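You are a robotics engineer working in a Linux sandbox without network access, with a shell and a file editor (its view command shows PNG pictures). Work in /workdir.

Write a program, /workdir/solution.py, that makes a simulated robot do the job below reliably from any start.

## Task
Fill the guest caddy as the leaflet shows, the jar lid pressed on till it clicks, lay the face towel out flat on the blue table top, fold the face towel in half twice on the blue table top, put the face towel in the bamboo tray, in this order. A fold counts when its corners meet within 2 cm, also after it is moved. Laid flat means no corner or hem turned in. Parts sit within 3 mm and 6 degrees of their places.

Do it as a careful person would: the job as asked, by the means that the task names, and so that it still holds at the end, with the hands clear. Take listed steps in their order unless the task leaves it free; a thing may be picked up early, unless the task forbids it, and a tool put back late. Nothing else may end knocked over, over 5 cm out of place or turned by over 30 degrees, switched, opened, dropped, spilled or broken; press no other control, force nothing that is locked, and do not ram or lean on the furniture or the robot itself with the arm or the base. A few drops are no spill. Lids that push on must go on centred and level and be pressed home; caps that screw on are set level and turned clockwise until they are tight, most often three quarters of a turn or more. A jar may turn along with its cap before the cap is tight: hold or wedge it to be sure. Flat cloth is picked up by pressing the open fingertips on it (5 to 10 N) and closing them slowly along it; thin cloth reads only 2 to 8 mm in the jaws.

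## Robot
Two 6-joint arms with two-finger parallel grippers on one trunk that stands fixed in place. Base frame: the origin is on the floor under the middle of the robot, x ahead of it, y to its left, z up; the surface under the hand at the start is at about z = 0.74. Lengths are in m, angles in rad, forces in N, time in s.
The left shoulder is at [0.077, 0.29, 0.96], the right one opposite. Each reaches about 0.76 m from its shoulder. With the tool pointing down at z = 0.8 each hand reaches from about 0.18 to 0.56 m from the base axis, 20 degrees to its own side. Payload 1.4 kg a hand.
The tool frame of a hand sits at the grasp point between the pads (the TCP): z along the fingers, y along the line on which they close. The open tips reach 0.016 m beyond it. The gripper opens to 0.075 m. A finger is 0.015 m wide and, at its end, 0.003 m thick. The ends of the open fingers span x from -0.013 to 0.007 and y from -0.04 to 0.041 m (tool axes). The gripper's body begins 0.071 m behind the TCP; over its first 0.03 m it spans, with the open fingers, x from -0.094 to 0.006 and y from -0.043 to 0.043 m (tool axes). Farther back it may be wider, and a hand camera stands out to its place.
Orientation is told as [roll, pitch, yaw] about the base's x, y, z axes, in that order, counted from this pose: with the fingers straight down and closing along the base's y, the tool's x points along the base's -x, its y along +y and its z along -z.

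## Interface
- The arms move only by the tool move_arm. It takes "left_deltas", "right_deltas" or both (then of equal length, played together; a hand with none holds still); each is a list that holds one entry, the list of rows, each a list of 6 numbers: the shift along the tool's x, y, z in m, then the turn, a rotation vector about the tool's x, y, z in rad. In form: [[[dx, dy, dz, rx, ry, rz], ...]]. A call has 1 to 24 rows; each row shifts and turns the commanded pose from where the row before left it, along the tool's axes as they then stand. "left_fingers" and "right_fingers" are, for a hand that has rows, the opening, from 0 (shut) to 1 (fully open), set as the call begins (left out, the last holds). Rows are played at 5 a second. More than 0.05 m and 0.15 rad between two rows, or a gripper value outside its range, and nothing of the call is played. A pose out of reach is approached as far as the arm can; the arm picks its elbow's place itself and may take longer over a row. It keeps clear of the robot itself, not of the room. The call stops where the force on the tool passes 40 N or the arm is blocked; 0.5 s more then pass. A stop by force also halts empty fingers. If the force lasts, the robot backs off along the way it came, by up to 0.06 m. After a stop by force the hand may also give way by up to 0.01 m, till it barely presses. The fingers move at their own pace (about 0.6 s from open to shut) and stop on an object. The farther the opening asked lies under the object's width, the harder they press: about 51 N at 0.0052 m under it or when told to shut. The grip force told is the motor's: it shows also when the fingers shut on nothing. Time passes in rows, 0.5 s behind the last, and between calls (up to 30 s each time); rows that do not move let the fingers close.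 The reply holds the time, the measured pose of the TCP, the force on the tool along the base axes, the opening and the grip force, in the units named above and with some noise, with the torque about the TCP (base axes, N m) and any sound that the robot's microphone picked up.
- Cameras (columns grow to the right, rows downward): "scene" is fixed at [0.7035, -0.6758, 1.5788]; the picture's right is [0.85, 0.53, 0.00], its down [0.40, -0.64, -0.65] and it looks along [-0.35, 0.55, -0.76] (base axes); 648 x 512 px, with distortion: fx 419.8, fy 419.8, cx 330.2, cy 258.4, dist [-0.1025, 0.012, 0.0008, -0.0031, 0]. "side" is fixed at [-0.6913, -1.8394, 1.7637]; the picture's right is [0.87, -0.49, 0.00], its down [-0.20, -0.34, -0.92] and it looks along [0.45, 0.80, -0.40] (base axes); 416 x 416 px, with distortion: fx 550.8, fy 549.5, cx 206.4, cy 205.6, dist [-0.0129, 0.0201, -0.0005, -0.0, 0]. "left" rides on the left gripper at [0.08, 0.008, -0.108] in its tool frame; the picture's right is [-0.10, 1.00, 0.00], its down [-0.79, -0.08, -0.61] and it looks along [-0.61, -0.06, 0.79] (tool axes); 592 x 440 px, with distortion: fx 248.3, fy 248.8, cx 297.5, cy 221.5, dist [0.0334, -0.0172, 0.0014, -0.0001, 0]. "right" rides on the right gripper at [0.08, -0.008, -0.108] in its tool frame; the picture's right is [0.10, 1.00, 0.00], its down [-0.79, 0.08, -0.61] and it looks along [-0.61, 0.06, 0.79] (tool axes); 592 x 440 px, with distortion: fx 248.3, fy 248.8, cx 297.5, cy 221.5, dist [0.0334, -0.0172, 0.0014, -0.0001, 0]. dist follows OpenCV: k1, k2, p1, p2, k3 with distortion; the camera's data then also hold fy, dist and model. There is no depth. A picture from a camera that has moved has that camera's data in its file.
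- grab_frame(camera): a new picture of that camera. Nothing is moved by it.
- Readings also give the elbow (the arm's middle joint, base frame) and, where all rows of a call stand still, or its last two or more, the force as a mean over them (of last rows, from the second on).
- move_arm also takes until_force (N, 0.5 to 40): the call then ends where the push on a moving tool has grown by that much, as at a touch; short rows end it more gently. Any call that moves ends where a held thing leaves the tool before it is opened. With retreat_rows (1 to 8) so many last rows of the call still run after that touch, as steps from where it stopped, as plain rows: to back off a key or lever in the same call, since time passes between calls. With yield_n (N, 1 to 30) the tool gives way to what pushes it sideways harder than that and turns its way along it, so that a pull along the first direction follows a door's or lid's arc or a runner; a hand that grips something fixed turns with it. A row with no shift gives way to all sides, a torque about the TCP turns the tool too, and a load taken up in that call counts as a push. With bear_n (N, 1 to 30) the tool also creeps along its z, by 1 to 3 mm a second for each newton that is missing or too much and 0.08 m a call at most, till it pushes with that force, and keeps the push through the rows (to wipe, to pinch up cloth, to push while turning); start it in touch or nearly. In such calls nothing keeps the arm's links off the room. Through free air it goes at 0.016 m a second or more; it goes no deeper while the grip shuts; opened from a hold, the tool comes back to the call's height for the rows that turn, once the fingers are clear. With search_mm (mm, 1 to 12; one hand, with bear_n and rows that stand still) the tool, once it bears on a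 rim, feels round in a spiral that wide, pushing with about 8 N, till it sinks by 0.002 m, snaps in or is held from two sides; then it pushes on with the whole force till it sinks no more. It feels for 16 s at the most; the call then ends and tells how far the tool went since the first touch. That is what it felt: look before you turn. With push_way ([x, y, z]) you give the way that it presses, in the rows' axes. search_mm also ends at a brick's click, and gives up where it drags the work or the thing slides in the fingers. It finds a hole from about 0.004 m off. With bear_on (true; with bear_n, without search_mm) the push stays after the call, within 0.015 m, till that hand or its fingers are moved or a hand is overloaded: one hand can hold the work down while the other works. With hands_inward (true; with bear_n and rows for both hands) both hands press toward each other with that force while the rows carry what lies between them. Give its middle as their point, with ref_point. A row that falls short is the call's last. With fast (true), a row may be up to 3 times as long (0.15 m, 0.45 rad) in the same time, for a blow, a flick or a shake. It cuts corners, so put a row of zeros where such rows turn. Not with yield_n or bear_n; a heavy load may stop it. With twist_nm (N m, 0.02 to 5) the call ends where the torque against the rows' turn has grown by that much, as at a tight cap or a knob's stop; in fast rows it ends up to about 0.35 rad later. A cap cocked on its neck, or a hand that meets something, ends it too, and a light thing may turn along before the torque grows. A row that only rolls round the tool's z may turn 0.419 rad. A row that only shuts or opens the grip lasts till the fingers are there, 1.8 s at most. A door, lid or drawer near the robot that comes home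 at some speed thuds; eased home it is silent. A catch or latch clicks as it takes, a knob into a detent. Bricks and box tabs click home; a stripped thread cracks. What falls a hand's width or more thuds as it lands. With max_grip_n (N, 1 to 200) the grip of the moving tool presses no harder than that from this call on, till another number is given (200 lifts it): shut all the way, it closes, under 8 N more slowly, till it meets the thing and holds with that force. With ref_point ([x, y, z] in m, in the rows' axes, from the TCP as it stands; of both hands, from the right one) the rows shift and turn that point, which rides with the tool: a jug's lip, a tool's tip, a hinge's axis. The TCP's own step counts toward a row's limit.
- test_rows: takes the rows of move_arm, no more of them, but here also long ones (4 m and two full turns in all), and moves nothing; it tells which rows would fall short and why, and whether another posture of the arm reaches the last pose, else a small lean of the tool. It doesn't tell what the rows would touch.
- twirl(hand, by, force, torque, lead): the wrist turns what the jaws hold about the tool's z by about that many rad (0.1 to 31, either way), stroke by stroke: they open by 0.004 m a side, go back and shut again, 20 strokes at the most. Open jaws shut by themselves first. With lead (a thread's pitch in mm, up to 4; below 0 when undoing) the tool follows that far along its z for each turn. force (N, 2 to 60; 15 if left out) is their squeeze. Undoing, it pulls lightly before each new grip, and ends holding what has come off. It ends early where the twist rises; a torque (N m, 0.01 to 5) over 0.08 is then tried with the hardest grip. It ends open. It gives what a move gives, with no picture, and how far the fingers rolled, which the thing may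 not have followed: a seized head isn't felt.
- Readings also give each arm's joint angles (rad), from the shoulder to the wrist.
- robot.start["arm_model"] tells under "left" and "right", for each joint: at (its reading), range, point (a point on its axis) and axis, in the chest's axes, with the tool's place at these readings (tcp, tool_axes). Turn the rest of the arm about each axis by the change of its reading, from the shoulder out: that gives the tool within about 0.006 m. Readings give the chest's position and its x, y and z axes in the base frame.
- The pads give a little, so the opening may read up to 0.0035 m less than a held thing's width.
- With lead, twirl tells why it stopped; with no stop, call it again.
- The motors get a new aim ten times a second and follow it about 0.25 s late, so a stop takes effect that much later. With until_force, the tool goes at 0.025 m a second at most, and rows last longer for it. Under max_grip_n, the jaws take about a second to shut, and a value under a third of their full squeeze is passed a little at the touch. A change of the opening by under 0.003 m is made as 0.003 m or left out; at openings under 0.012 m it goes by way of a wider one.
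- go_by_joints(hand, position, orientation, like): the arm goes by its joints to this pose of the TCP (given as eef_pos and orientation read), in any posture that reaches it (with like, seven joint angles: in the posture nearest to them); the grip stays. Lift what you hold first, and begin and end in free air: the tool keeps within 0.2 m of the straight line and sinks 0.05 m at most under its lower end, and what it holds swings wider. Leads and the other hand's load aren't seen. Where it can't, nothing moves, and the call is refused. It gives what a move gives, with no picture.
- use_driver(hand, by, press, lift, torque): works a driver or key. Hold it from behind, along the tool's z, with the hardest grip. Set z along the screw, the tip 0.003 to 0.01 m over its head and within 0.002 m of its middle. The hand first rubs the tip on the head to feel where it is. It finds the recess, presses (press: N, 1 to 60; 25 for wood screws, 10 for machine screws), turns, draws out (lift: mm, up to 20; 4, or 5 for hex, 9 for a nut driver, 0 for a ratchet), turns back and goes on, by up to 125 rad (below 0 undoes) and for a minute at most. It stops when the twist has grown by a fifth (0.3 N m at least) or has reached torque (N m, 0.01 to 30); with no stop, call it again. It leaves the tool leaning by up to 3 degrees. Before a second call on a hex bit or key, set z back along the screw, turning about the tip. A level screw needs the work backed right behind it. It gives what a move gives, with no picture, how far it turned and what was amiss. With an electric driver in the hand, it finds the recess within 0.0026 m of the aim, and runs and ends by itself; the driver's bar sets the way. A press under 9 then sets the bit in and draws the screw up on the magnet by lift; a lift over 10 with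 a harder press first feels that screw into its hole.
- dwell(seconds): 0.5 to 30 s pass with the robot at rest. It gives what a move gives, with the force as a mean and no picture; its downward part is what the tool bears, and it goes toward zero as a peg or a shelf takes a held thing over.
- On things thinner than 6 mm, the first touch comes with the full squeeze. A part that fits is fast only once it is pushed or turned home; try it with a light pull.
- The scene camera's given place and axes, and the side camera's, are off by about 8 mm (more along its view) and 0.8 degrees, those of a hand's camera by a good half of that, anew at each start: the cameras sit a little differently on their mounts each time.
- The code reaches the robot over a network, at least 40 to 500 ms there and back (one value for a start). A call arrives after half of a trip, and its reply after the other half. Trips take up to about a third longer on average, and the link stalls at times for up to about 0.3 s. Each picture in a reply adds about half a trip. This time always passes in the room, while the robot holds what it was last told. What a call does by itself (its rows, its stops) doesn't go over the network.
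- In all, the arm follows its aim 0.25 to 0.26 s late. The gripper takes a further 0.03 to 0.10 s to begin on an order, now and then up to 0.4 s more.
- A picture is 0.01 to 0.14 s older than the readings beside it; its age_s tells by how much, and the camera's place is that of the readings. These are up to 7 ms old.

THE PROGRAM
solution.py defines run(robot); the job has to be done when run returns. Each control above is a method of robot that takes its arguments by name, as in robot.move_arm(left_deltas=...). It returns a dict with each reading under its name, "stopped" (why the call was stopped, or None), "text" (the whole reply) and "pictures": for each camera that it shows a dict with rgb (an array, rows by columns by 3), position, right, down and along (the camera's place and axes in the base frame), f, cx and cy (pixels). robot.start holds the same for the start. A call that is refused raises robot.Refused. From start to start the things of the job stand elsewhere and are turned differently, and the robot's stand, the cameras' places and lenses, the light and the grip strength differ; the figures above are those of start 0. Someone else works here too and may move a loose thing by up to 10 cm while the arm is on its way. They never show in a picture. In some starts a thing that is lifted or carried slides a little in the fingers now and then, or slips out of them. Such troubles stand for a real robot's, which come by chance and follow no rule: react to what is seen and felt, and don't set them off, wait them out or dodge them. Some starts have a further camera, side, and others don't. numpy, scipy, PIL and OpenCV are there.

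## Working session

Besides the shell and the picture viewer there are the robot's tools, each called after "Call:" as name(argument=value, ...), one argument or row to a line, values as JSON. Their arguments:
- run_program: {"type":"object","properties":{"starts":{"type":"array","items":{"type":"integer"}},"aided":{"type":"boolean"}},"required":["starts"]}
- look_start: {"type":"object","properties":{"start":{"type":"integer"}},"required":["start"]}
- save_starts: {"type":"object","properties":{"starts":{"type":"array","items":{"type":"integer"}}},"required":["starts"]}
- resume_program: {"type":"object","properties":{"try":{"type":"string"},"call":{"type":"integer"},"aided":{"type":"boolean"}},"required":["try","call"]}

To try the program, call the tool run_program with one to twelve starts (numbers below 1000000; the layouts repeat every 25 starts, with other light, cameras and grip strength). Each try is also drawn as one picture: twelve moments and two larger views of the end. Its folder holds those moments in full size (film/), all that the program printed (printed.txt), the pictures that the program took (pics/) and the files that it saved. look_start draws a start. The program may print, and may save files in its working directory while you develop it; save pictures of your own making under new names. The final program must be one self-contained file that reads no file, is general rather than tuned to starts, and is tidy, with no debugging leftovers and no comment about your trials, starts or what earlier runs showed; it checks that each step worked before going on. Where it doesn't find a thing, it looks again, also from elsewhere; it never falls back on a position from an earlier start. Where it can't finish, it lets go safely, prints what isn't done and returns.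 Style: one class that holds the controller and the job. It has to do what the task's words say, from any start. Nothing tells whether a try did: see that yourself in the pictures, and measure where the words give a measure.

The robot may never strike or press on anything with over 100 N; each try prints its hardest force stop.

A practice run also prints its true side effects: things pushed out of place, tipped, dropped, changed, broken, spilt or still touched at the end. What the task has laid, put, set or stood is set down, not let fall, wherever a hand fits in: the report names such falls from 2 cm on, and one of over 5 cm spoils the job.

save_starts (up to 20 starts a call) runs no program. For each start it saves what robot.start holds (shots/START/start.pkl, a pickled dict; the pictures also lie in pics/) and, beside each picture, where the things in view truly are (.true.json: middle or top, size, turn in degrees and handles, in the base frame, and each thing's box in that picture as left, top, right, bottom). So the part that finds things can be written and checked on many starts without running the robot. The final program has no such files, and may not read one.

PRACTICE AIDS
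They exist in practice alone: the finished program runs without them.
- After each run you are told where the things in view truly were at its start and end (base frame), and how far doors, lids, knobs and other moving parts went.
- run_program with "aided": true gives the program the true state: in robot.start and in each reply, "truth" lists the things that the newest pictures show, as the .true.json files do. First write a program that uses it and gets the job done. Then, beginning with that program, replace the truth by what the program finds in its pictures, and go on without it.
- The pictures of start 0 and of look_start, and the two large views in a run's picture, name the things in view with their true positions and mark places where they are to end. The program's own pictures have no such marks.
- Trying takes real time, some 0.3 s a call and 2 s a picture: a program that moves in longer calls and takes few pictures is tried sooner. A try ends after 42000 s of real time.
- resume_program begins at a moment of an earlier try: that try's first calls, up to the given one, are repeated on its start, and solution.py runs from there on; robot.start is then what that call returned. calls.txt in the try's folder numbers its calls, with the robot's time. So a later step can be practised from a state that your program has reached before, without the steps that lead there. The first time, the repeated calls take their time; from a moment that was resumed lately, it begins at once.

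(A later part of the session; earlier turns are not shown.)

```bash
cd /workdir; cat src/70_towel.py
```

```text
    # ------------------------------------------------------------------------ handling cloth

    def see_towel(self, points, z=CLOTH):
        """The towel's whole outline, from as many places as that takes; it is expected at points."""
        views, cloth = [], None
        for hand in ("right", "left") * 3:
            wider = points + 0.02 * unit(points - points.mean(0))
            self.park(OTHER[hand])
            self.travel({hand: self.vantage(hand, np.insert(wider, 2, TABLE, 1))}, OPENING)
            views.append(self.look(hand))
            cloth = cloth_outline(views, z)
            if cloth is None:
                points = self.towel_place() + [0.03, 0.15 * (len(views) % 3 - 1)]
            elif cloth.seen.mean() < 0.985:
                beyond = cloth.points[~cloth.seen][::5]
                points = np.vstack([beyond + 0.02 * unit(beyond - cloth.middle), cloth.points[::60]])
            elif len(views) < 2 and all(neat_corners(cloth, lie) is None for lie in (FLAT, HALF, QUARTER)):
                points = cloth.points[::20]
            else:
                break
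        if cloth is None:
            raise Trouble("cannot find the towel")
        low, high = cloth.points.min(0), cloth.points.max(0)
        self.heap = solid(at((low + high) / 2, TABLE), np.eye(3), (*(high - low) / 2, 0.04))
        return cloth

    def towel_place(self):
        """Corners of the freest square for the flat towel: near left, near right, far right and
        far left."""
        solids, best = self.solids(), (-np.inf, None)
        columns = [Record(**{**vars(box), "half": box.half + 0.1 * UP}) for box in solids]
        square = TOWEL * SQUARE
        sheet = block(square[1:3, 0] + [0.0, DRAG / 2], square[2:, 1], (0.0, 0.0), 0.02)
        camera = block((-0.025, 0.045), (0.21, 0.26), (0.075, 0.075))   # as the left side is taken
        shoulders = np.array([self.arms[hand].points[0, :2] for hand in HANDS + HANDS[::-1]])
        edge = self.table_front or self.things["tray"].p[0] - SHAPES["tray"].size[0]
        front = max(edge + 0.01, STAND.half[0] + 0.03)
        wanted = [0.025 if box is self.leaflet else 0.02 + 1.3 * box.half[2] for box in solids]
        for x, y, yaw in product(front + np.arange(0.15, 0.24, 0.005), np.arange(-0.3, 0.15, 0.007),
                                 (0.0, -0.1, 0.1, -0.2)):
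            turn = yawed(yaw).T
            corners = square @ turn[:2, :2] + [x, y]
            far = norm(corners - shoulders).max()
            near = corners[:, 0].min()
            value = min(near - front, 0.022) + 0.15 * min(near, 0.28) - 0.4 * max(far - 0.62, 0.0) \
                - 0.01 * far - 0.04 * abs(yaw)
            if value > best[0]:
                room = gaps(sheet @ turn + [x, y, CLOTH], columns)
                value -= (0.4 * np.maximum(wanted - room, 0) + 2 * np.maximum(0.008 - room, 0)).sum()
                value -= 0.5 * max(0.01 - gaps(camera @ turn + [x, y, CLOTH], solids).min(), 0)
                best = max(best, (value, corners), key=lambda option: option[0])
        return best[1]

    def tip(self, hand):
        p, axes = self.pose(hand)
        return p + axes @ TIP

    def attitude(self, hand):
        """Yaw, pitch and roll of a hand."""
        p, axes = self.pose(hand)
        yaw, roll, back = Rotation.from_matrix(axes @ DOWN).as_euler("ZXY")
        return np.array([self.facing(hand, p, yaw), -back, roll])

    def facing(self, hand, p, yaw):
        """The same yaw, counted within half a turn of the arm's bearing."""
        return self.bearing(hand, p) + wrap(yaw - self.bearing(hand, p))

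    def off_tray(self, points):
        """How far each of the points lies outside the tray's rim."""
        tray = self.things["tray"]
        return np.abs((points - tray.p[:2]) @ tray.axes[:2, :2]).max(1) - SHAPES["tray"].size[0]

    def astride_rim(self, pose, opening):
        """Whether the tray's rim would be between the ends of the open fingers, or under one."""
        p, axes = pose
        off = self.off_tray((p + axes @ TIP + np.outer([-0.5, 0.5], opening * axes[:, 1]))[:, :2])
        return off.min() < 0.007 and off.max() > -0.017

    def spot(self, hand, corners, tip, yaw, rolls=(0.0,), opening=PINCH, pitches=PITCHES, but=()):
        """The fingers' ends at a place by some corners, the hand as upright as can be; or None."""
        yaw = self.facing(hand, tip, yaw)
        for lean, pitch, roll in sorted((abs(pitch) + 4 * abs(roll), pitch, roll)
                                        for pitch, roll in product(pitches, rolls)):
            pose = tip_at(tip, tool_axes(yaw, pitch, roll))
            if not self.astride_rim(pose, opening + 0.008) \
                    and self.room(hand, pose, opening, 0.04, self.solids(*but)) > 0.006:
                return Record(corners=[Record(**vars(corner)) for corner in corners], tip=tip,
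                              attitude=np.array([yaw, pitch, roll]),
                              choices=(yaw, rolls, opening, pitches, but),
                              cost=lean + 0.1 * abs(yaw - self.bearing(hand, tip)))
        return None

    def aloft(self, hand, tips, attitudes):
        """Poses with the fingers' ends at the tips, leaning where the arm needs it."""
        def pose(i, lean):
            across = turned_left(unit(tips[i][:2] - self.arms[hand].points[0, :2]))
            return tip_at(tips[i], rot(-lean * at(across, 0.0)) @ tool_axes(*attitudes[i]))

        def least_lean(i):
            leans = sorted(np.arange(-0.6, 1.5, 0.1), key=abs)
            for solids in (self.solids("tray"), []):
                for lean in leans:
                    if self.room(hand, pose(i, lean), 0.01, 0.0, solids) > 0.005:
                        return lean
            return 0.0

        leans = np.array([least_lean(i) for i in range(len(tips))])
        slope = 0.1 * np.abs(np.arange(len(tips))[:, None] - np.arange(len(tips)))
        leans = np.maximum((leans - slope).max(1), 0.0) + np.minimum((leans + slope).min(1), 0.0)
        return [pose(i, lean) for i, lean in enumerate(leans)]

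    def carry(self, lines, attitudes, step, **options):
        """Takes the fingers' ends along lines of as many points, in step with each other, while
        each hand turns evenly to an attitude."""
        lines = {hand: np.array([self.tip(hand), *line]) for hand, line in lines.items()}
        turns = {hand: (self.attitude(hand), attitudes[hand]) for hand in lines}
        run = np.cumsum([0.0, *np.max([norm(np.diff(line, axis=0)) for line in lines.values()], 0)])
        count = max(run[-1] / step, *(norm(last - first) / 0.12 for first, last in turns.values()))
        shares = np.linspace(0.0, 1.0, int(count) + 2)[1:]
        stop = self.move({hand: self.aloft(
            hand, np.column_stack([np.interp(shares * run[-1], run, values) for values in line.T]),
            turns[hand][0] + np.outer(shares, turns[hand][1] - turns[hand][0]))
            for hand, line in lines.items()}, step=0.07, **options)
        if stop:
            raise Trouble(stop)

    def sight(self, spots, finder, opening=PINCH):
        """Looks at the spots' corners from just above, and moves the spots along with them.  Gives
        the last view."""
        for _ in range(2):
            self.travel({hand: self.aloft(
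                hand, [at(np.mean([c.xy + INSET * c.inward for c in spot.corners], 0), CLOTH + 0.055)],
                [spot.attitude * [1, 1, 0]])[0] for hand, spot in spots.items()}, opening)
            moved = 0.0
            for hand, spot in spots.items():
                view, shifts = self.look(hand), []
                for corner in spot.corners:
                    with suppress(Trouble):
                        shifts.append(finder(view, corner) - corner.xy)
                if not shifts:
                    raise Trouble("the towel is not where it was seen")
                agree = norm(shifts[0] - shifts[-1]) < 0.018
                shift = np.mean(shifts, 0) if agree else min(shifts, key=norm)
                spot.tip, moved = spot.tip + at(shift, 0.0), max(moved, norm(shift))
                for corner in spot.corners:
                    corner.xy = corner.xy + shift
                spot.attitude = (self.spot(hand, spot.corners, spot.tip, *spot.choices) or spot).attitude
            if moved < 0.015:
                break
        return view

    def press_on(self, poses, opening, force, over):
        """Sets open fingers down at poses, from a well found place so high over them."""
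        if any(self.astride_rim(pose, opening) for pose in poses.values()):
            raise Trouble("the towel is too close to the tray's rim")
        self.move({hand: [raised(pose, 0.04), raised(pose, over)] for hand, pose in poses.items()},
                  step=0.02, fingers=dict.fromkeys(poses, opening))
        for hand, pose in poses.items():
            self.settle(hand, raised(pose, over), 0.0015, 2)
        stop = self.move({hand: [pose] for hand, pose in poses.items()}, step=0.008, press=force,
                         rest=1)
        if stop:
            raise Trouble(stop)

    def holds_cloth(self, hand, layers=1):
        return SQUEEZED[layers] < self.reading[hand + "_opening"] < 0.026

    def pinch(self, spots, finder=near_corner, tries=3, opening=PINCH):
        """Presses the open fingers on the cloth and shuts them; after a miss, farther in."""
        for _ in range(tries):
            self.sight(spots, finder, opening)
            poses = {hand: pose_of(spot) for hand, spot in spots.items()}
            self.press_on(poses, opening, 6.0, 0.03)
            self.grip(dict.fromkeys(spots, 0.0), max_grip_n=50.0)
            self.move({hand: [raised(pose, 0.015)] for hand, pose in poses.items()}, step=0.01)
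            spots = {hand: spot for hand, spot in spots.items() if not self.holds_cloth(hand)}
            if not spots:
                return
            self.withdraw(spots)
            for spot in spots.values():
                spot.tip = spot.tip + at(0.006 * np.mean([c.inward for c in spot.corners], 0), 0.0)
        raise Trouble("missed the towel")

    def scoop(self, corner, inward, along, layers):
        """The right hand takes all layers at an edge, so far along it from a corner.  It leans, so
        that one finger slides under them from outside as the other comes down on them.  Gives the
        hand's yaw and pitch, and the way from the corner to the fingers."""
        hand, sign, stages = "right", np.sign(inward[1]), SCOOPS[layers]
        opening, roll, depth, height = stages[0]
        spot = self.spot(hand, [Record(xy=corner, inward=unit(inward + unit(along)))],
                         at(corner + along + depth * inward, TABLE + height),
                         heading(sign * inward) - np.pi / 2, [sign * roll], opening, but=["tray"])
        if spot is None:
            raise Trouble("no way to take the towel's edge")
        self.park("left")
        self.sight({hand: spot}, partial(square_corner, z=TABLE + 0.002 + layers * LAYER / 2), OPENING)
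        self.press_on({hand: pose_of(spot)}, opening, 7.0, 0.004 + layers * LAYER)
        corner, stop = spot.corners[0].xy, None
        for opening, roll, depth, height in stages[1:]:
            pose = tip_at(at(corner + along + depth * inward, TABLE + height),
                          tool_axes(*spot.attitude[:2], sign * roll))
            q = reach(self.true_arm(hand), *pose)[0]
            way = q + self.give(hand, q, -7.0 * UP) - self.aims[hand]
            shares = [0.5, 1.0, 1.0] if opening else [0.4, 0.8, 1.0, 1.0, 1.0]
            stop = stop or self.play({hand: self.aims[hand] + np.outer(shares, way)}, {hand: opening},
                                     max_grip_n=50.0)
        if stop or not self.holds_cloth(hand, layers):
            self.let_slip({hand: -depth * inward}, 0.8 * stages[0][0])
            raise Trouble(stop or "missed a layer of the towel")
        return spot.attitude[:2], self.tip(hand)[:2] - corner

    def let_slip(self, outwards, opening=0.03):
        """Opens the fingers a little and draws them off the cloth, so far outwards and then up."""
        self.grip(dict.fromkeys(outwards, opening), rows=2)
        self.carry({hand: [self.tip(hand) + at(share * way, rise)
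                           for share, rise in ((0.45, 0.003), (1.0, 0.015), (1.3, 0.06))]
                    for hand, way in outwards.items()},
                   {hand: self.attitude(hand) for hand in outwards}, 0.009)

    def withdraw(self, hands):
        """Opens the fingers and lifts the hands clear of the cloth."""
        self.grip(dict.fromkeys(hands, PINCH), rows=2)
        self.move({hand: [self.lifted(hand, self.pose(hand), 0.84)] for hand in hands}, step=0.02)

    def put_cloth_down(self, square, ends=HANDS):
        """Draws out over the square what still hangs from the hands, and lets go of it; ends
        tells which hand goes to the near left corner and which to the near right."""
        hanging = [hand for hand in HANDS if self.holds_cloth(hand) and self.tip(hand)[2] > TABLE + 0.04]
        lines, ahead = {}, unit(square[3] - square[0])
        for hand, corner in zip(ends, corners_of(square)):
            # Cloth that hangs from one corner is drawn on the slant, which squares one of its hems.
            way, most = (ahead, 0.24) if len(hanging) > 1 else (1.13 * corner.inward - 0.2 * ahead, 0.34)
            xy, z = corner.xy + 0.04 * corner.inward, self.tip(hand)[2]
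            far = next((far for far in np.arange(min(z - TABLE, most), 0.0, -0.02)
                        if norm(xy + far * way - self.arms[hand].points[0, :2]) < 0.68), 0.0)
            lines[hand] = [at(xy + far * way, z), at(xy, TABLE + 0.02)]
        with suppress(Trouble):
            if hanging:
                self.carry({hand: lines[hand] for hand in hanging},
                           {hand: self.attitude(hand) * [1, 0, 0] for hand in hanging}, 0.02)
        with suppress(Trouble):
            self.withdraw(HANDS)

    # ------------------------------------------------------------------------ spreading the towel

    def take_spot(self, hand, corner, twist, inset=INSET, but=()):
        tip = at(corner.xy + inset * corner.inward, CLOTH)
        yaw = heading(corner.inward) + SIDE[hand] * twist
        rolls = np.sign(np.sin(self.bearing(hand, tip) - yaw)) * np.array([0.0, 0.12, 0.24])
        return self.spot(hand, [corner], tip, yaw, rolls, but=but)

    def put_spot(self, hand, corner, twist):
        """Where a hand that took a corner with this twist has it just above its place."""
        yaw = heading(corner.inward) + SIDE[hand] * twist
        shutting = yawed(yaw)[:2, 1]
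        across = np.sign(shutting @ corner.inward) * shutting
        tip = at(corner.xy + (INSET + 0.003) * corner.inward + BITE * across, TABLE + 0.015)
        spot = self.spot(hand, [corner], tip, yaw, opening=0.025)
        return spot and Record(**vars(spot), outward=-0.018 * across)
< truncated lines 261-302 >
...f lay(self, plan, square):
        """Lifts the towel by a hem till it hangs, and draws it out on the table towards the robot."""
        takes, puts = ({hand: getattr(plan[hand], end) for hand in HANDS} for end in ("take", "put"))
        ahead = unit(square[3] - square[0])
        lengths = {hand: (square[3] - puts[hand].tip[:2]) @ ahead for hand in HANDS}

        def over(hand, far, height):
            return at(puts[hand].tip[:2] + far * ahead, TABLE + height)

        beyond = next((far for far in np.arange(DRAG + 0.025, 0.02, -0.01) if all(
            norm((over(hand, lengths[hand] + far, 0.0) - self.arms[hand].points[0])[:2]) < 0.695
            for hand in HANDS)), 0.02)
        self.pinch(takes)
        lines = swung([self.tip(hand) for hand in HANDS], [over(hand, 0.12, 0.0) for hand in HANDS],
                      (0.0, 0.3, 0.65, 1.0))
        tops = {hand: np.array([(self.bearing(hand, over(hand, 0.3, 0.0)) + 2 * put.attitude[0]) / 3,
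                                0.0, 0.0]) for hand, put in puts.items()}
        self.carry({hand: [*map(at, line, TABLE + np.array([0.06, 0.11, 0.15, 0.19])),
                           over(hand, 0.2, 0.33), over(hand, lengths[hand] + beyond, 0.31)]
                    for hand, line in zip(HANDS, lines)}, tops, 0.025, rest=6)
        self.carry({hand: [over(hand, *station) for station in (
            (length + beyond, length + 0.025), (length + beyond - 0.005, length + 0.01),
            (length + beyond - 0.105, length - 0.035), (0.05, 0.04), (0.02, 0.02), (0.0, 0.015))]
            for hand, length in lengths.items()}, {hand: puts[hand].attitude for hand in HANDS}, 0.02)
        self.let_slip({hand: put.outward for hand, put in puts.items()})

    def tug(self, corners, square, height, inset=INSET + 0.004, end=None):
        """Lifts the towel so high by the first of the corners that a hand can take, and draws it
        to an end of the square's near side, by default that hand's own.  Gives that hand."""
        for corner in corners:
            hands = sorted(HANDS, key=lambda hand: norm(self.arms[hand].points[0, :2] - corner.xy))
            takes = [(take.cost + TWISTS[twist] + hands.index(hand), hand, take)
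                     for hand, twist in product(hands, TWISTS)
                     if (take := self.take_spot(hand, corner, twist, inset, ["tray"]))]
            if takes:
                _, hand, take = min(takes, key=lambda option: option[0])
                self.tried.append(corner.xy)
                self.park(OTHER[hand])
                self.pinch({hand: take})
                xy, middle = self.tip(hand)[:2], square.mean(0)
                yaw = self.bearing(hand, middle) if height > 0.1 else take.attitude[0]
                self.carry({hand: [at(xy + share * height * (middle - xy), TABLE + rise * height)
                                   for share, rise in ((0.8, 0.4), (2.0, 1.0))]},
                           {hand: np.array([yaw, 0.0, 0.0])}, 0.025)
                self.put_cloth_down(square, HANDS[::1 if end in (None, hand) else -1])
                return hand
        raise Trouble("no way to take the towel")

    def times_tried(self, xy):
        return sum(norm(xy - place) < 0.04 for place in self.tried)

    def shake_out(self, cloth, square, avoided, inset=INSET + 0.004):
        """Lets the towel hang from a corner that lies far from a place, and draws it out anew."""
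        corners = cloth_corners(cloth) + [Record(xy=xy, inward=unit(cloth.middle - xy), doubt=3.0)
                                          for xy in cloth.points[::80]]
        corners.sort(key=lambda c: c.doubt + 2 * self.times_tried(c.xy) - 10 * norm(c.xy - avoided))
        self.tried = [self.tip(self.tug(corners, square, 0.36, inset))[:2]]

    def spread_out(self, cloth, square):
        """One step towards a flat towel: lays it out by a hem, draws in a hem that is too far off,
        or shakes it out by the end that trailed, which is a true corner as a rule."""
        share, found = cloth.area / TOWEL ** 2, hems(cloth)
        for hem in found:   # what has left the towel far from flat was rather a crease than a hem
            hem.doubt += self.times_tried(hem.middle) * np.interp(share, [0.8, 0.93], [2.1, 0.25])
        found.sort(key=lambda hem: hem.doubt)
        near = [hem for hem in found[:2] if hem.doubt < 2.0
                and unit(hem.ends[1].xy - hem.ends[0].xy) @ unit(square[1] - square[0]) > 0.5]
        plan = self.best_lay(found, square)
        if plan:
            self.tried.append(np.mean([plan[hand].take.corners[0].xy for hand in HANDS], 0))
            self.lay(plan, square)
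            self.tried += 2 * [square[:2].mean(0)]
        elif near:
            self.tried.append(near[0].middle)
            hand, corner = max(zip(HANDS, near[0].ends),
                               key=lambda end: norm(self.arms[end[0]].points[0, :2] - end[1].xy))
            self.tug([corner], square, 0.05, end=hand)
        elif len(self.tried) > 2 and share < 0.56:   # it lies doubled
            self.shake_out(cloth, square, self.tried[-1], DEEP)
        else:
            self.shake_out(cloth, square, self.tried[-1] if self.tried else cloth.middle)

    # ------------------------------------------------------------------------ folding the towel

    def crease_place(self, square):
        """The middle of the first crease and the way from there to the hems: close to the tray,
        and turned where the right hand needs that to get round the left end."""
        rim = self.things["tray"].p[1] + SHAPES["tray"].size[1]
        ahead = yawed(np.clip(2.5 * (rim + 0.34), 0.0, 0.3))[:2, 0]
        corner = [max(square[:2, 0].min(), STAND.half[0] + 0.15) + TOWEL * ahead[1],
                  max(rim + 0.045 - 0.075 * ahead[1], -0.36)]
        return corner + TOWEL / 2 * turned_left(ahead), ahead

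    def side_spot(self, hand, near, far, inward):
        """Where a hand draws up a ridge across the middle of the side between two corners."""
        middle, away = (near.xy + far.xy) / 2, unit(far.xy - near.xy)
        ends = [Record(xy=middle + sign * 0.151 * away, inward=end.inward)
                for sign, end in ((-1, near), (1, far))]
        for inset, twist in SIDE_HOLDS:
            spot = self.spot(hand, ends, at(middle + inset * inward + 0.002 * away, CLOTH),
                             heading(inward) + twist, pitches=(0.3, 0.45, 0.6, 0.7))
            if spot:
                return spot
        raise Trouble("no way to take the towel's side")

    def fold_once(self, flat, square):
        """Both hands lift the towel by the middles of its sides and lay it down doubled, its
        crease towards the robot.  Gives the corners where it is to be expected."""
        corners, across = corners_of(flat), leftwards(flat)
        spots = {"left": self.side_spot("left", corners[0], corners[3], -across),
                 "right": self.side_spot("right", corners[1], corners[2], across)}
        self.pinch(spots, square_corner, 1, 0.04)
        if any(self.reading[hand + "_opening"] > 0.0065 for hand in HANDS):
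            raise Trouble("the towel is pleated between the fingers")
        span = norm(self.tip("left") - self.tip("right"))
        crease, ahead = self.crease_place(square)
        left = turned_left(ahead)

        def along(*stations):
            return {hand: [at(crease + SIDE[hand] * span / 2 * left + far * ahead, TABLE + height)
                           for far, height in stations] for hand in HANDS}

        def leaning(roll):
            return {hand: np.array([heading(ahead) - SIDE[hand] * np.pi / 2, spot.attitude[1],
                                    SIDE[hand] * roll]) for hand, spot in spots.items()}

        lines = swung([self.tip(hand) for hand in HANDS],
                      [line[0] for line in along((0.235, 0.0)).values()], (0.0, 0.0, 0.3, 0.65, 1.0))
        self.carry({hand: [*map(at, line, TABLE + np.array([0.06, 0.15, 0.165, 0.165, 0.165]))]
                    for hand, line in zip(HANDS, lines)}, leaning(0.2), 0.015, rest=6)
        self.carry(along((0.225, 0.15), (0.155, 0.118), (0.118, 0.1)), leaning(0.55), 0.012)
        self.carry(along((0.058, 0.045), (0.03, 0.024), (0.005, 0.016)), leaning(0.7), 0.012)
        self.let_slip({hand: -0.025 * ahead + SIDE[hand] * 0.012 * left for hand in HANDS})
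        return crease + TOWEL / 2 * np.array([left, -left, ahead - left, ahead + left])

    def fold_again(self, half, square):
        """The right hand turns the left half of the doubled towel over onto the right half."""
        hand, left = "right", leftwards(half)
        ahead = -turned_left(left)
        attitude, grip = self.scoop(half[3], -left, -0.05 * ahead, 2)
        bite, beside = -grip @ left, grip @ ahead
        goal, start = Record(xy=half[2], inward=unit(left - ahead)), self.tip(hand)

        def arc(shares):
            end = at(goal.xy + (beside + 0.001) * ahead + SHORT * left, TABLE + 0.02)
            return [start + share * (end - start) + 0.095 * np.sin(np.pi * share) * UP
                    for share in shares]

        def leaning(roll):
            return {hand: np.array([*attitude, roll])}

        put_roll = next((roll for roll in np.arange(0.85, 0.35, -0.1) if self.room(
            hand, tip_at(arc([1.0])[0], tool_axes(*leaning(roll)[hand])), 0.024, 0.0,
            self.solids()) > 0.003), 0.35)
        self.carry({hand: arc(np.linspace(0.05, 0.5, 10))}, leaning(0.25), 0.015)
        goal.xy = square_corner(self.look(hand), goal, HALF.level)
        self.carry({hand: arc(np.linspace(0.55, 1.0, 10))}, leaning(put_roll), 0.012)
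        self.let_slip({hand: -(bite + 0.004) * left}, 0.024)
        return goal.xy + TOWEL / 2 * np.array([left - ahead, -ahead, 0 * ahead, left])

    def layer_gap(self, quarter, lie):
        """The way from where the outermost layers of the folded towel end to the corner of its top
        layer, at the corner where they are free."""
        i, = lie.free
        spot = self.spot("right", [corners_of(quarter)[i]], at(quarter.mean(0), lie.level),
                         heading(leftwards(quarter)) - np.pi / 2, but=["tray"])
        if spot is None:
            raise Trouble("no way to look at the towel's corners")
        view = self.sight({"right": spot}, partial(square_corner, z=lie.level + 0.002), OPENING)
        return top_corner(view, spot.corners[0], lie.level + 0.009) - spot.corners[0].xy

    def move_folded(self, quarter, i, goal, left, floor):
        """Lifts the folded towel by its open side, next to the corner i, and draws it out to the
        left on a floor so that this corner comes to the goal."""
        hand, ahead, own = "right", -turned_left(left), leftwards(quarter)
        inward, back = own * (1 if i == 2 else -1), turned_left(own)
        (yaw, pitch), grip = self.scoop(quarter[i], inward, ALONG * back, 4)
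        hanging = 0.15 - grip @ inward
        self.carry({hand: [self.tip(hand) + at(far * inward, height) for far, height in
                           ((0.02, 0.06), (0.07, hanging + 0.01), (0.09, hanging + 0.05))]},
                   {hand: np.array([yaw, pitch, 0.22 * inward @ own])}, 0.015)
        end = goal - (grip @ inward) * left - (grip @ back) * ahead

        def lead(stations, roll, step, **options):
            if not self.holds_cloth(hand, 4):
                raise Trouble("a layer of the towel has slipped out")
            self.carry({hand: [at(end - share * hanging * left, floor + height)
                               for share, height in stations]},
                       {hand: np.array([heading(ahead), pitch, roll])}, step, **options)

        lead([(1.12, hanging + 0.055)], -0.3, 0.02, rest=3)
        lead([(1.12, hanging + 0.025), (0.87, 0.87 * hanging), (0.38, 0.43 * hanging), (0.13, 0.03),
              (0.0, 0.022)], -0.5, 0.012)
        self.let_slip({hand: 0.04 * left}, 0.055)
        return goal + TOWEL / 2 * np.array([-ahead, -ahead - left, -left, 0 * left])

    def turn_over(self, quarter, square):
        """Turns the folded towel over where it lies.  Its outer sheet, which the way round the fold
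        has left short at the top, is thereby drawn even with the inner one."""
        left = leftwards(quarter)
        return self.move_folded(quarter, 2, quarter[3] + 0.01 * left, left, TABLE)

    def put_in_tray(self, quarter, square):
        hand, above = "right", self.things["tray"].p + [-0.07, 0.0, 0.22]
        self.travel({hand: self.lifted(hand, (above, tool_axes(0.0, 0.1)), 0.0)}, OPENING)
        if "tray" not in self.look(hand).landmarks:
            del self.things["tray"]
            self.find(["tray"], [hand])
        tray = self.things["tray"]
        ahead, left = yawed(wrap(heading(tray.axes[:, 0]), np.pi / 2))[:2, :2].T
        return self.move_folded(quarter, 3, tray.p[:2] + 0.08 * (ahead + left), left, TABLE + 0.005)

    def in_place(self, cloth, lie, slack):
        """Whether the towel is in the tray when stored, and else wholly on the table."""
        off = self.off_tray(cloth.points)
        if lie is STORED:
            return off.max() < 0.003 + slack
        overhang = (self.table_front or 0.0) - cloth.points[:, 0].min()
        return max(overhang - 0.005, -off.min()) < 4 * slack + 0.01 * (lie is not FLAT)

    def do_towel(self):
        """Looks after each step whether the towel lies as it should.  A step that has left it as it
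        was is tried again; where it has come to lie otherwise, all begins anew."""
        lies = (FLAT, HALF, QUARTER, TURNED, STORED)
        steps = (self.fold_once, self.fold_again, self.turn_over, self.put_in_tray)
        square = self.towel_place()
        points, done, tries = square + [0.04, 0.0], 0, 0
        for look in range(LOOKS):
            lie, slack = lies[done], 0.0002 * max(look - LOOKS / 2, 0)
            try:
                cloth = self.see_towel(points, lie.level)
                points, corners = cloth.points[::20], neat_corners(cloth, lie, slack)
                tries += 1
                if (corners is not None and self.in_place(cloth, lie, slack) and tries < 5
                        and (not lie.gap or norm(self.layer_gap(corners, lie)) < lie.gap + slack)):
                    if lie is STORED:
                        return
                    self.tried = []
                    points = steps[done](corners, square)
                    done, tries = done + 1, 0
                    continue
                points = square = self.towel_place()
                done, tries = 0, 0
                if lie is FLAT:
                    self.spread_out(cloth, square)
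                else:   # by a corner at which its layers are free
                    self.shake_out(cloth, square, cloth.middle + [-0.1, 0.1 if 2 in lie.free else -0.1], DEEP)
            except Trouble as trouble:
                print("Towel:", trouble)
                self.put_cloth_down(square)
        raise Trouble("the towel is not folded and in the tray")
```

```bash
cd /workdir; sed -n 258,305p src/70_towel.py; cat src/55_move.py
```

```text
        tip = at(corner.xy + (INSET + 0.003) * corner.inward + BITE * across, TABLE + 0.015)
        spot = self.spot(hand, [corner], tip, yaw, opening=0.025)
        return spot and Record(**vars(spot), outward=-0.018 * across)

    def pair(self, options):
        """The cheapest of each hand's options that keep the arms apart on their way; or None."""
        shares = np.linspace(0.0, 1.0, 4)
        for plan in sorted((dict(zip(options, choice)) for choice in product(*options.values())),
                           key=plan_cost):
            takes, puts = ([getattr(plan[hand], end) for hand in HANDS] for end in ("take", "put"))
            lines = swung([spot.tip for spot in takes], [spot.tip for spot in puts], shares)
            if all(self.apart({hand: tip_at(at(line[i], CLOTH), tool_axes(
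                    *take.attitude + share * (put.attitude - take.attitude)))
                    for hand, line, take, put in zip(HANDS, lines, takes, puts)}, PINCH) > 0.02
                   for i, share in enumerate(shares)):
                return plan
        return None

    def plan_lay(self, hem, square):
        """How the hands take a hem and lay it along the near side of the square; or None.  With
        its ends the other way round, the towel is turned over."""
        plans = []
        for over in (0, 1):
            options = {hand: [] for hand in HANDS}
            for hand, end, goal in zip(HANDS, np.roll(hem.ends, over), corners_of(square)):
                for twist, cost in TWISTS.items():
                    take = self.take_spot(hand, end, twist + over * np.pi / 2)
                    put = take and self.put_spot(hand, goal, twist)
                    if put:
                        cost *= max(1.0, end.turn / 1.6)
                        options[hand].append(Record(take=take, put=put,
                                                    cost=cost + take.cost + put.cost + 0.3 * over))
            plans.append(self.pair(options))
        return min(filter(None, plans), key=plan_cost, default=None)

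    def best_lay(self, found, square):
        """The plan for the hem that is the surest and the easiest to take; or None."""
        best = (4.0, None)
        for hem in found[:6]:
            plan = hem.doubt < best[0] - 0.2 and self.plan_lay(hem, square)
            if plan and hem.doubt + 0.4 * plan_cost(plan) < best[0]:
                best = hem.doubt + 0.4 * plan_cost(plan), plan
        return best[1]

    def lay(self, plan, square):
        """Lifts the towel by a hem till it hangs, and draws it out on the table towards the robot."""
        takes, puts = ({hand: getattr(plan[hand], end) for hand in HANDS} for end in ("take", "put"))
        ahead = unit(square[3] - square[0])

    # ------------------------------------------------------------------------ moving

    def play(self, aims, fingers=None, **options):
        """Takes the hands' aims through lists of joint angles, one row each; tells of a stop."""
        aims = {hand: np.array([self.aims[hand], *angles]) for hand, angles in aims.items()}
        while True:
            rows = {hand: self.rows(hand, angles) for hand, angles in aims.items()}
            long = np.any([(norm(r[:, :3]) > 0.048) | (norm(r[:, 3:]) > 0.145)
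                           for r in rows.values()], 0)
            if not long.any():
                break
            i = np.flatnonzero(long)
            aims = {hand: np.insert(q, i + 1, (q[i] + q[i + 1]) / 2, 0) for hand, q in aims.items()}
        for hand, opening in (fingers or {}).items():
            options[hand + "_fingers"] = float(np.clip(opening / OPENING, 0.0, 1.0))
        for first in range(0, len(long), 24):
            for hand in aims:
                options[hand + "_deltas"] = [rows[hand][first:first + 24].tolist()]
            self.reading = self.robot.move_arm(**options)
            self.heard.append(self.reading.get("heard", ""))
            stop = self.reading["stopped"] or next(
                (key for key in self.reading if "out of reach" in key), None)
            for hand in aims:
                self.aims[hand] = aims[hand][:first + 25][-1]
                if stop or "bear_n" in options:
                    self.aims[hand] = self.angles(hand)
                    self.adrift.add(hand)
            if stop:
                break
        return stop

    def rows(self, hand, angles):
        poses = [forward(self.arms[hand], q)[:2] for q in angles]
        return np.array([[*(p2 - p1) @ axes1, *rotvec(axes1.T @ axes2)]
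                         for (p1, axes1), (p2, axes2) in zip(poses, poses[1:])])

    def force(self, hand):
        return np.array(self.reading.get(hand + "_mean force", self.reading[hand + "_wrist_force"]))

    def route(self, hand, poses, counts):
        """Joint angles along even arcs round the shoulder through true poses, in so many steps."""
        arm, angles = self.true_arm(hand), [self.angles(hand)]
        for (p, axes), count in zip(poses, counts):
            begin, (end, miss) = angles[-1], reach(arm, p, axes, 0.02)
            if miss > 0.004:
                raise Trouble(f"the {hand} hand cannot reach {np.round(p, 3)}")
            here, there = (forward(arm, q)[0] - arm.points[0] for q in (begin, end))
            swing = wrap(heading(there) - heading(here))
            for share in np.arange(1, count + 1) / count:
                q = begin + share * (end - begin)
                offset = yawed(share * swing) @ (here + share * (there @ yawed(swing) - here))
                angles.append(inverse(arm, arm.points[0] + offset, forward(arm, q)[1], q, 0.02)[0])
        return np.array(angles)

    def routes(self, paths, step):
        """Routes of equal length for hands that move together."""
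        counts = []
        for hand, poses in paths.items():
            stops = [self.pose(hand), *poses]
            counts.append([max(1.0, norm(p2 - p1) / step, norm(rotvec(axes2 @ axes1.T)) / 0.12)
                           for (p1, axes1), (p2, axes2) in zip(stops, stops[1:])])
        counts = np.ceil(np.max(counts, 0) - 1e-3).astype(int)
        return {hand: self.route(hand, poses, counts) for hand, poses in paths.items()}

    def lead(self, hand, angles):
        """How far the aim has to be ahead of the joints, for their friction, at each of the angles.
        It begins with how far it is ahead now."""
        most = self.lag[hand]
        leads = [np.clip(self.aims[hand] - self.sag[hand] - angles[0], -most, most)]
        for step in np.diff(angles, axis=0):
            leads.append(np.clip(leads[-1] + 4 * step, -most, most))
        return np.array(leads)

    def move(self, paths, step=0.035, press=0.0, rest=0, **options):
        """Moves hands through their lists of true poses.

        With press they then push down with that force; rest adds rows that stand still.
        """
        routes, leads, aims = self.routes(paths, step), {}, {}
        for hand, angles in routes.items():
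            leads[hand] = self.lead(hand, angles)
            aims[hand] = list(angles + self.sag[hand] + leads[hand])[1:]
            if press:
                push = self.give(hand, angles[-1], -press * UP)
                aims[hand] += [aims[hand][-1] + push * share for share in (0.34, 0.67, 1.0)]
            aims[hand] += aims[hand][-1:] * rest
        stop = self.play(aims, **options)
        if not stop and not press and "bear_n" not in options:
            for hand, angles in routes.items():
                self.learn_joints(hand, angles, leads[hand][-1])
        return stop

    def learn_joints(self, hand, angles, lead):
        """Learns from where a free move has ended how the joints sag and lag; or, after a stop,
        where the robot's aim lies."""
        short = angles[-1] - self.angles(hand)
        if hand in self.adrift:
            self.aims[hand] = self.aims[hand] - short
            self.adrift.remove(hand)
            return
        sliding = (np.abs(lead) > 0.95 * self.lag[hand]) & (np.abs(angles[-1] - angles[0]) > 0.01)
        short = np.clip(short, -0.01, 0.01) * sliding
        self.sag[hand] = self.sag[hand] + 0.2 * short
        self.lag[hand] = np.clip(self.lag[hand] + 0.1 * short * np.sign(lead), 0.5 * LAG, 1.6 * LAG)

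    def give(self, hand, q, force):
        """How far the aim has to lie beyond the joints for the tool to push with a force."""
        tcp, _, *joints = forward(self.arms[hand], q)
        return force @ jacobian(tcp, *joints)[3:] / STIFFNESS

    def settle(self, hand, pose, within=0.001, tries=3):
        """Nudges a free hand till its readings put it at the pose."""
        for _ in range(tries):
            p, axes = self.pose(hand)
            if norm((pose[0] - p) * [1, 1, 0.5]) < within and norm(rotvec(pose[1] @ axes.T)) < 0.02:
                break
            q = self.angles(hand)
            wanted = inverse(self.true_arm(hand), *pose, q)[0]
            before, after = self.lead(hand, [q, wanted])
            change = wanted - q + 0.7 * (after - before)
            self.play({hand: [self.aims[hand] + share * change for share in (0.7, 1.0, 1.0)]})

    def go(self, hand, *poses, opening=None, **options):
        fingers = None if opening is None else {hand: opening}
        return self.move({hand: poses}, fingers=fingers, **options)

    def grip(self, openings, rows=3, **options):
        """Opens or shuts fingers while the hands stand still."""
        return self.play({hand: [self.aims[hand]] * rows for hand in openings}, openings, **options)
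```

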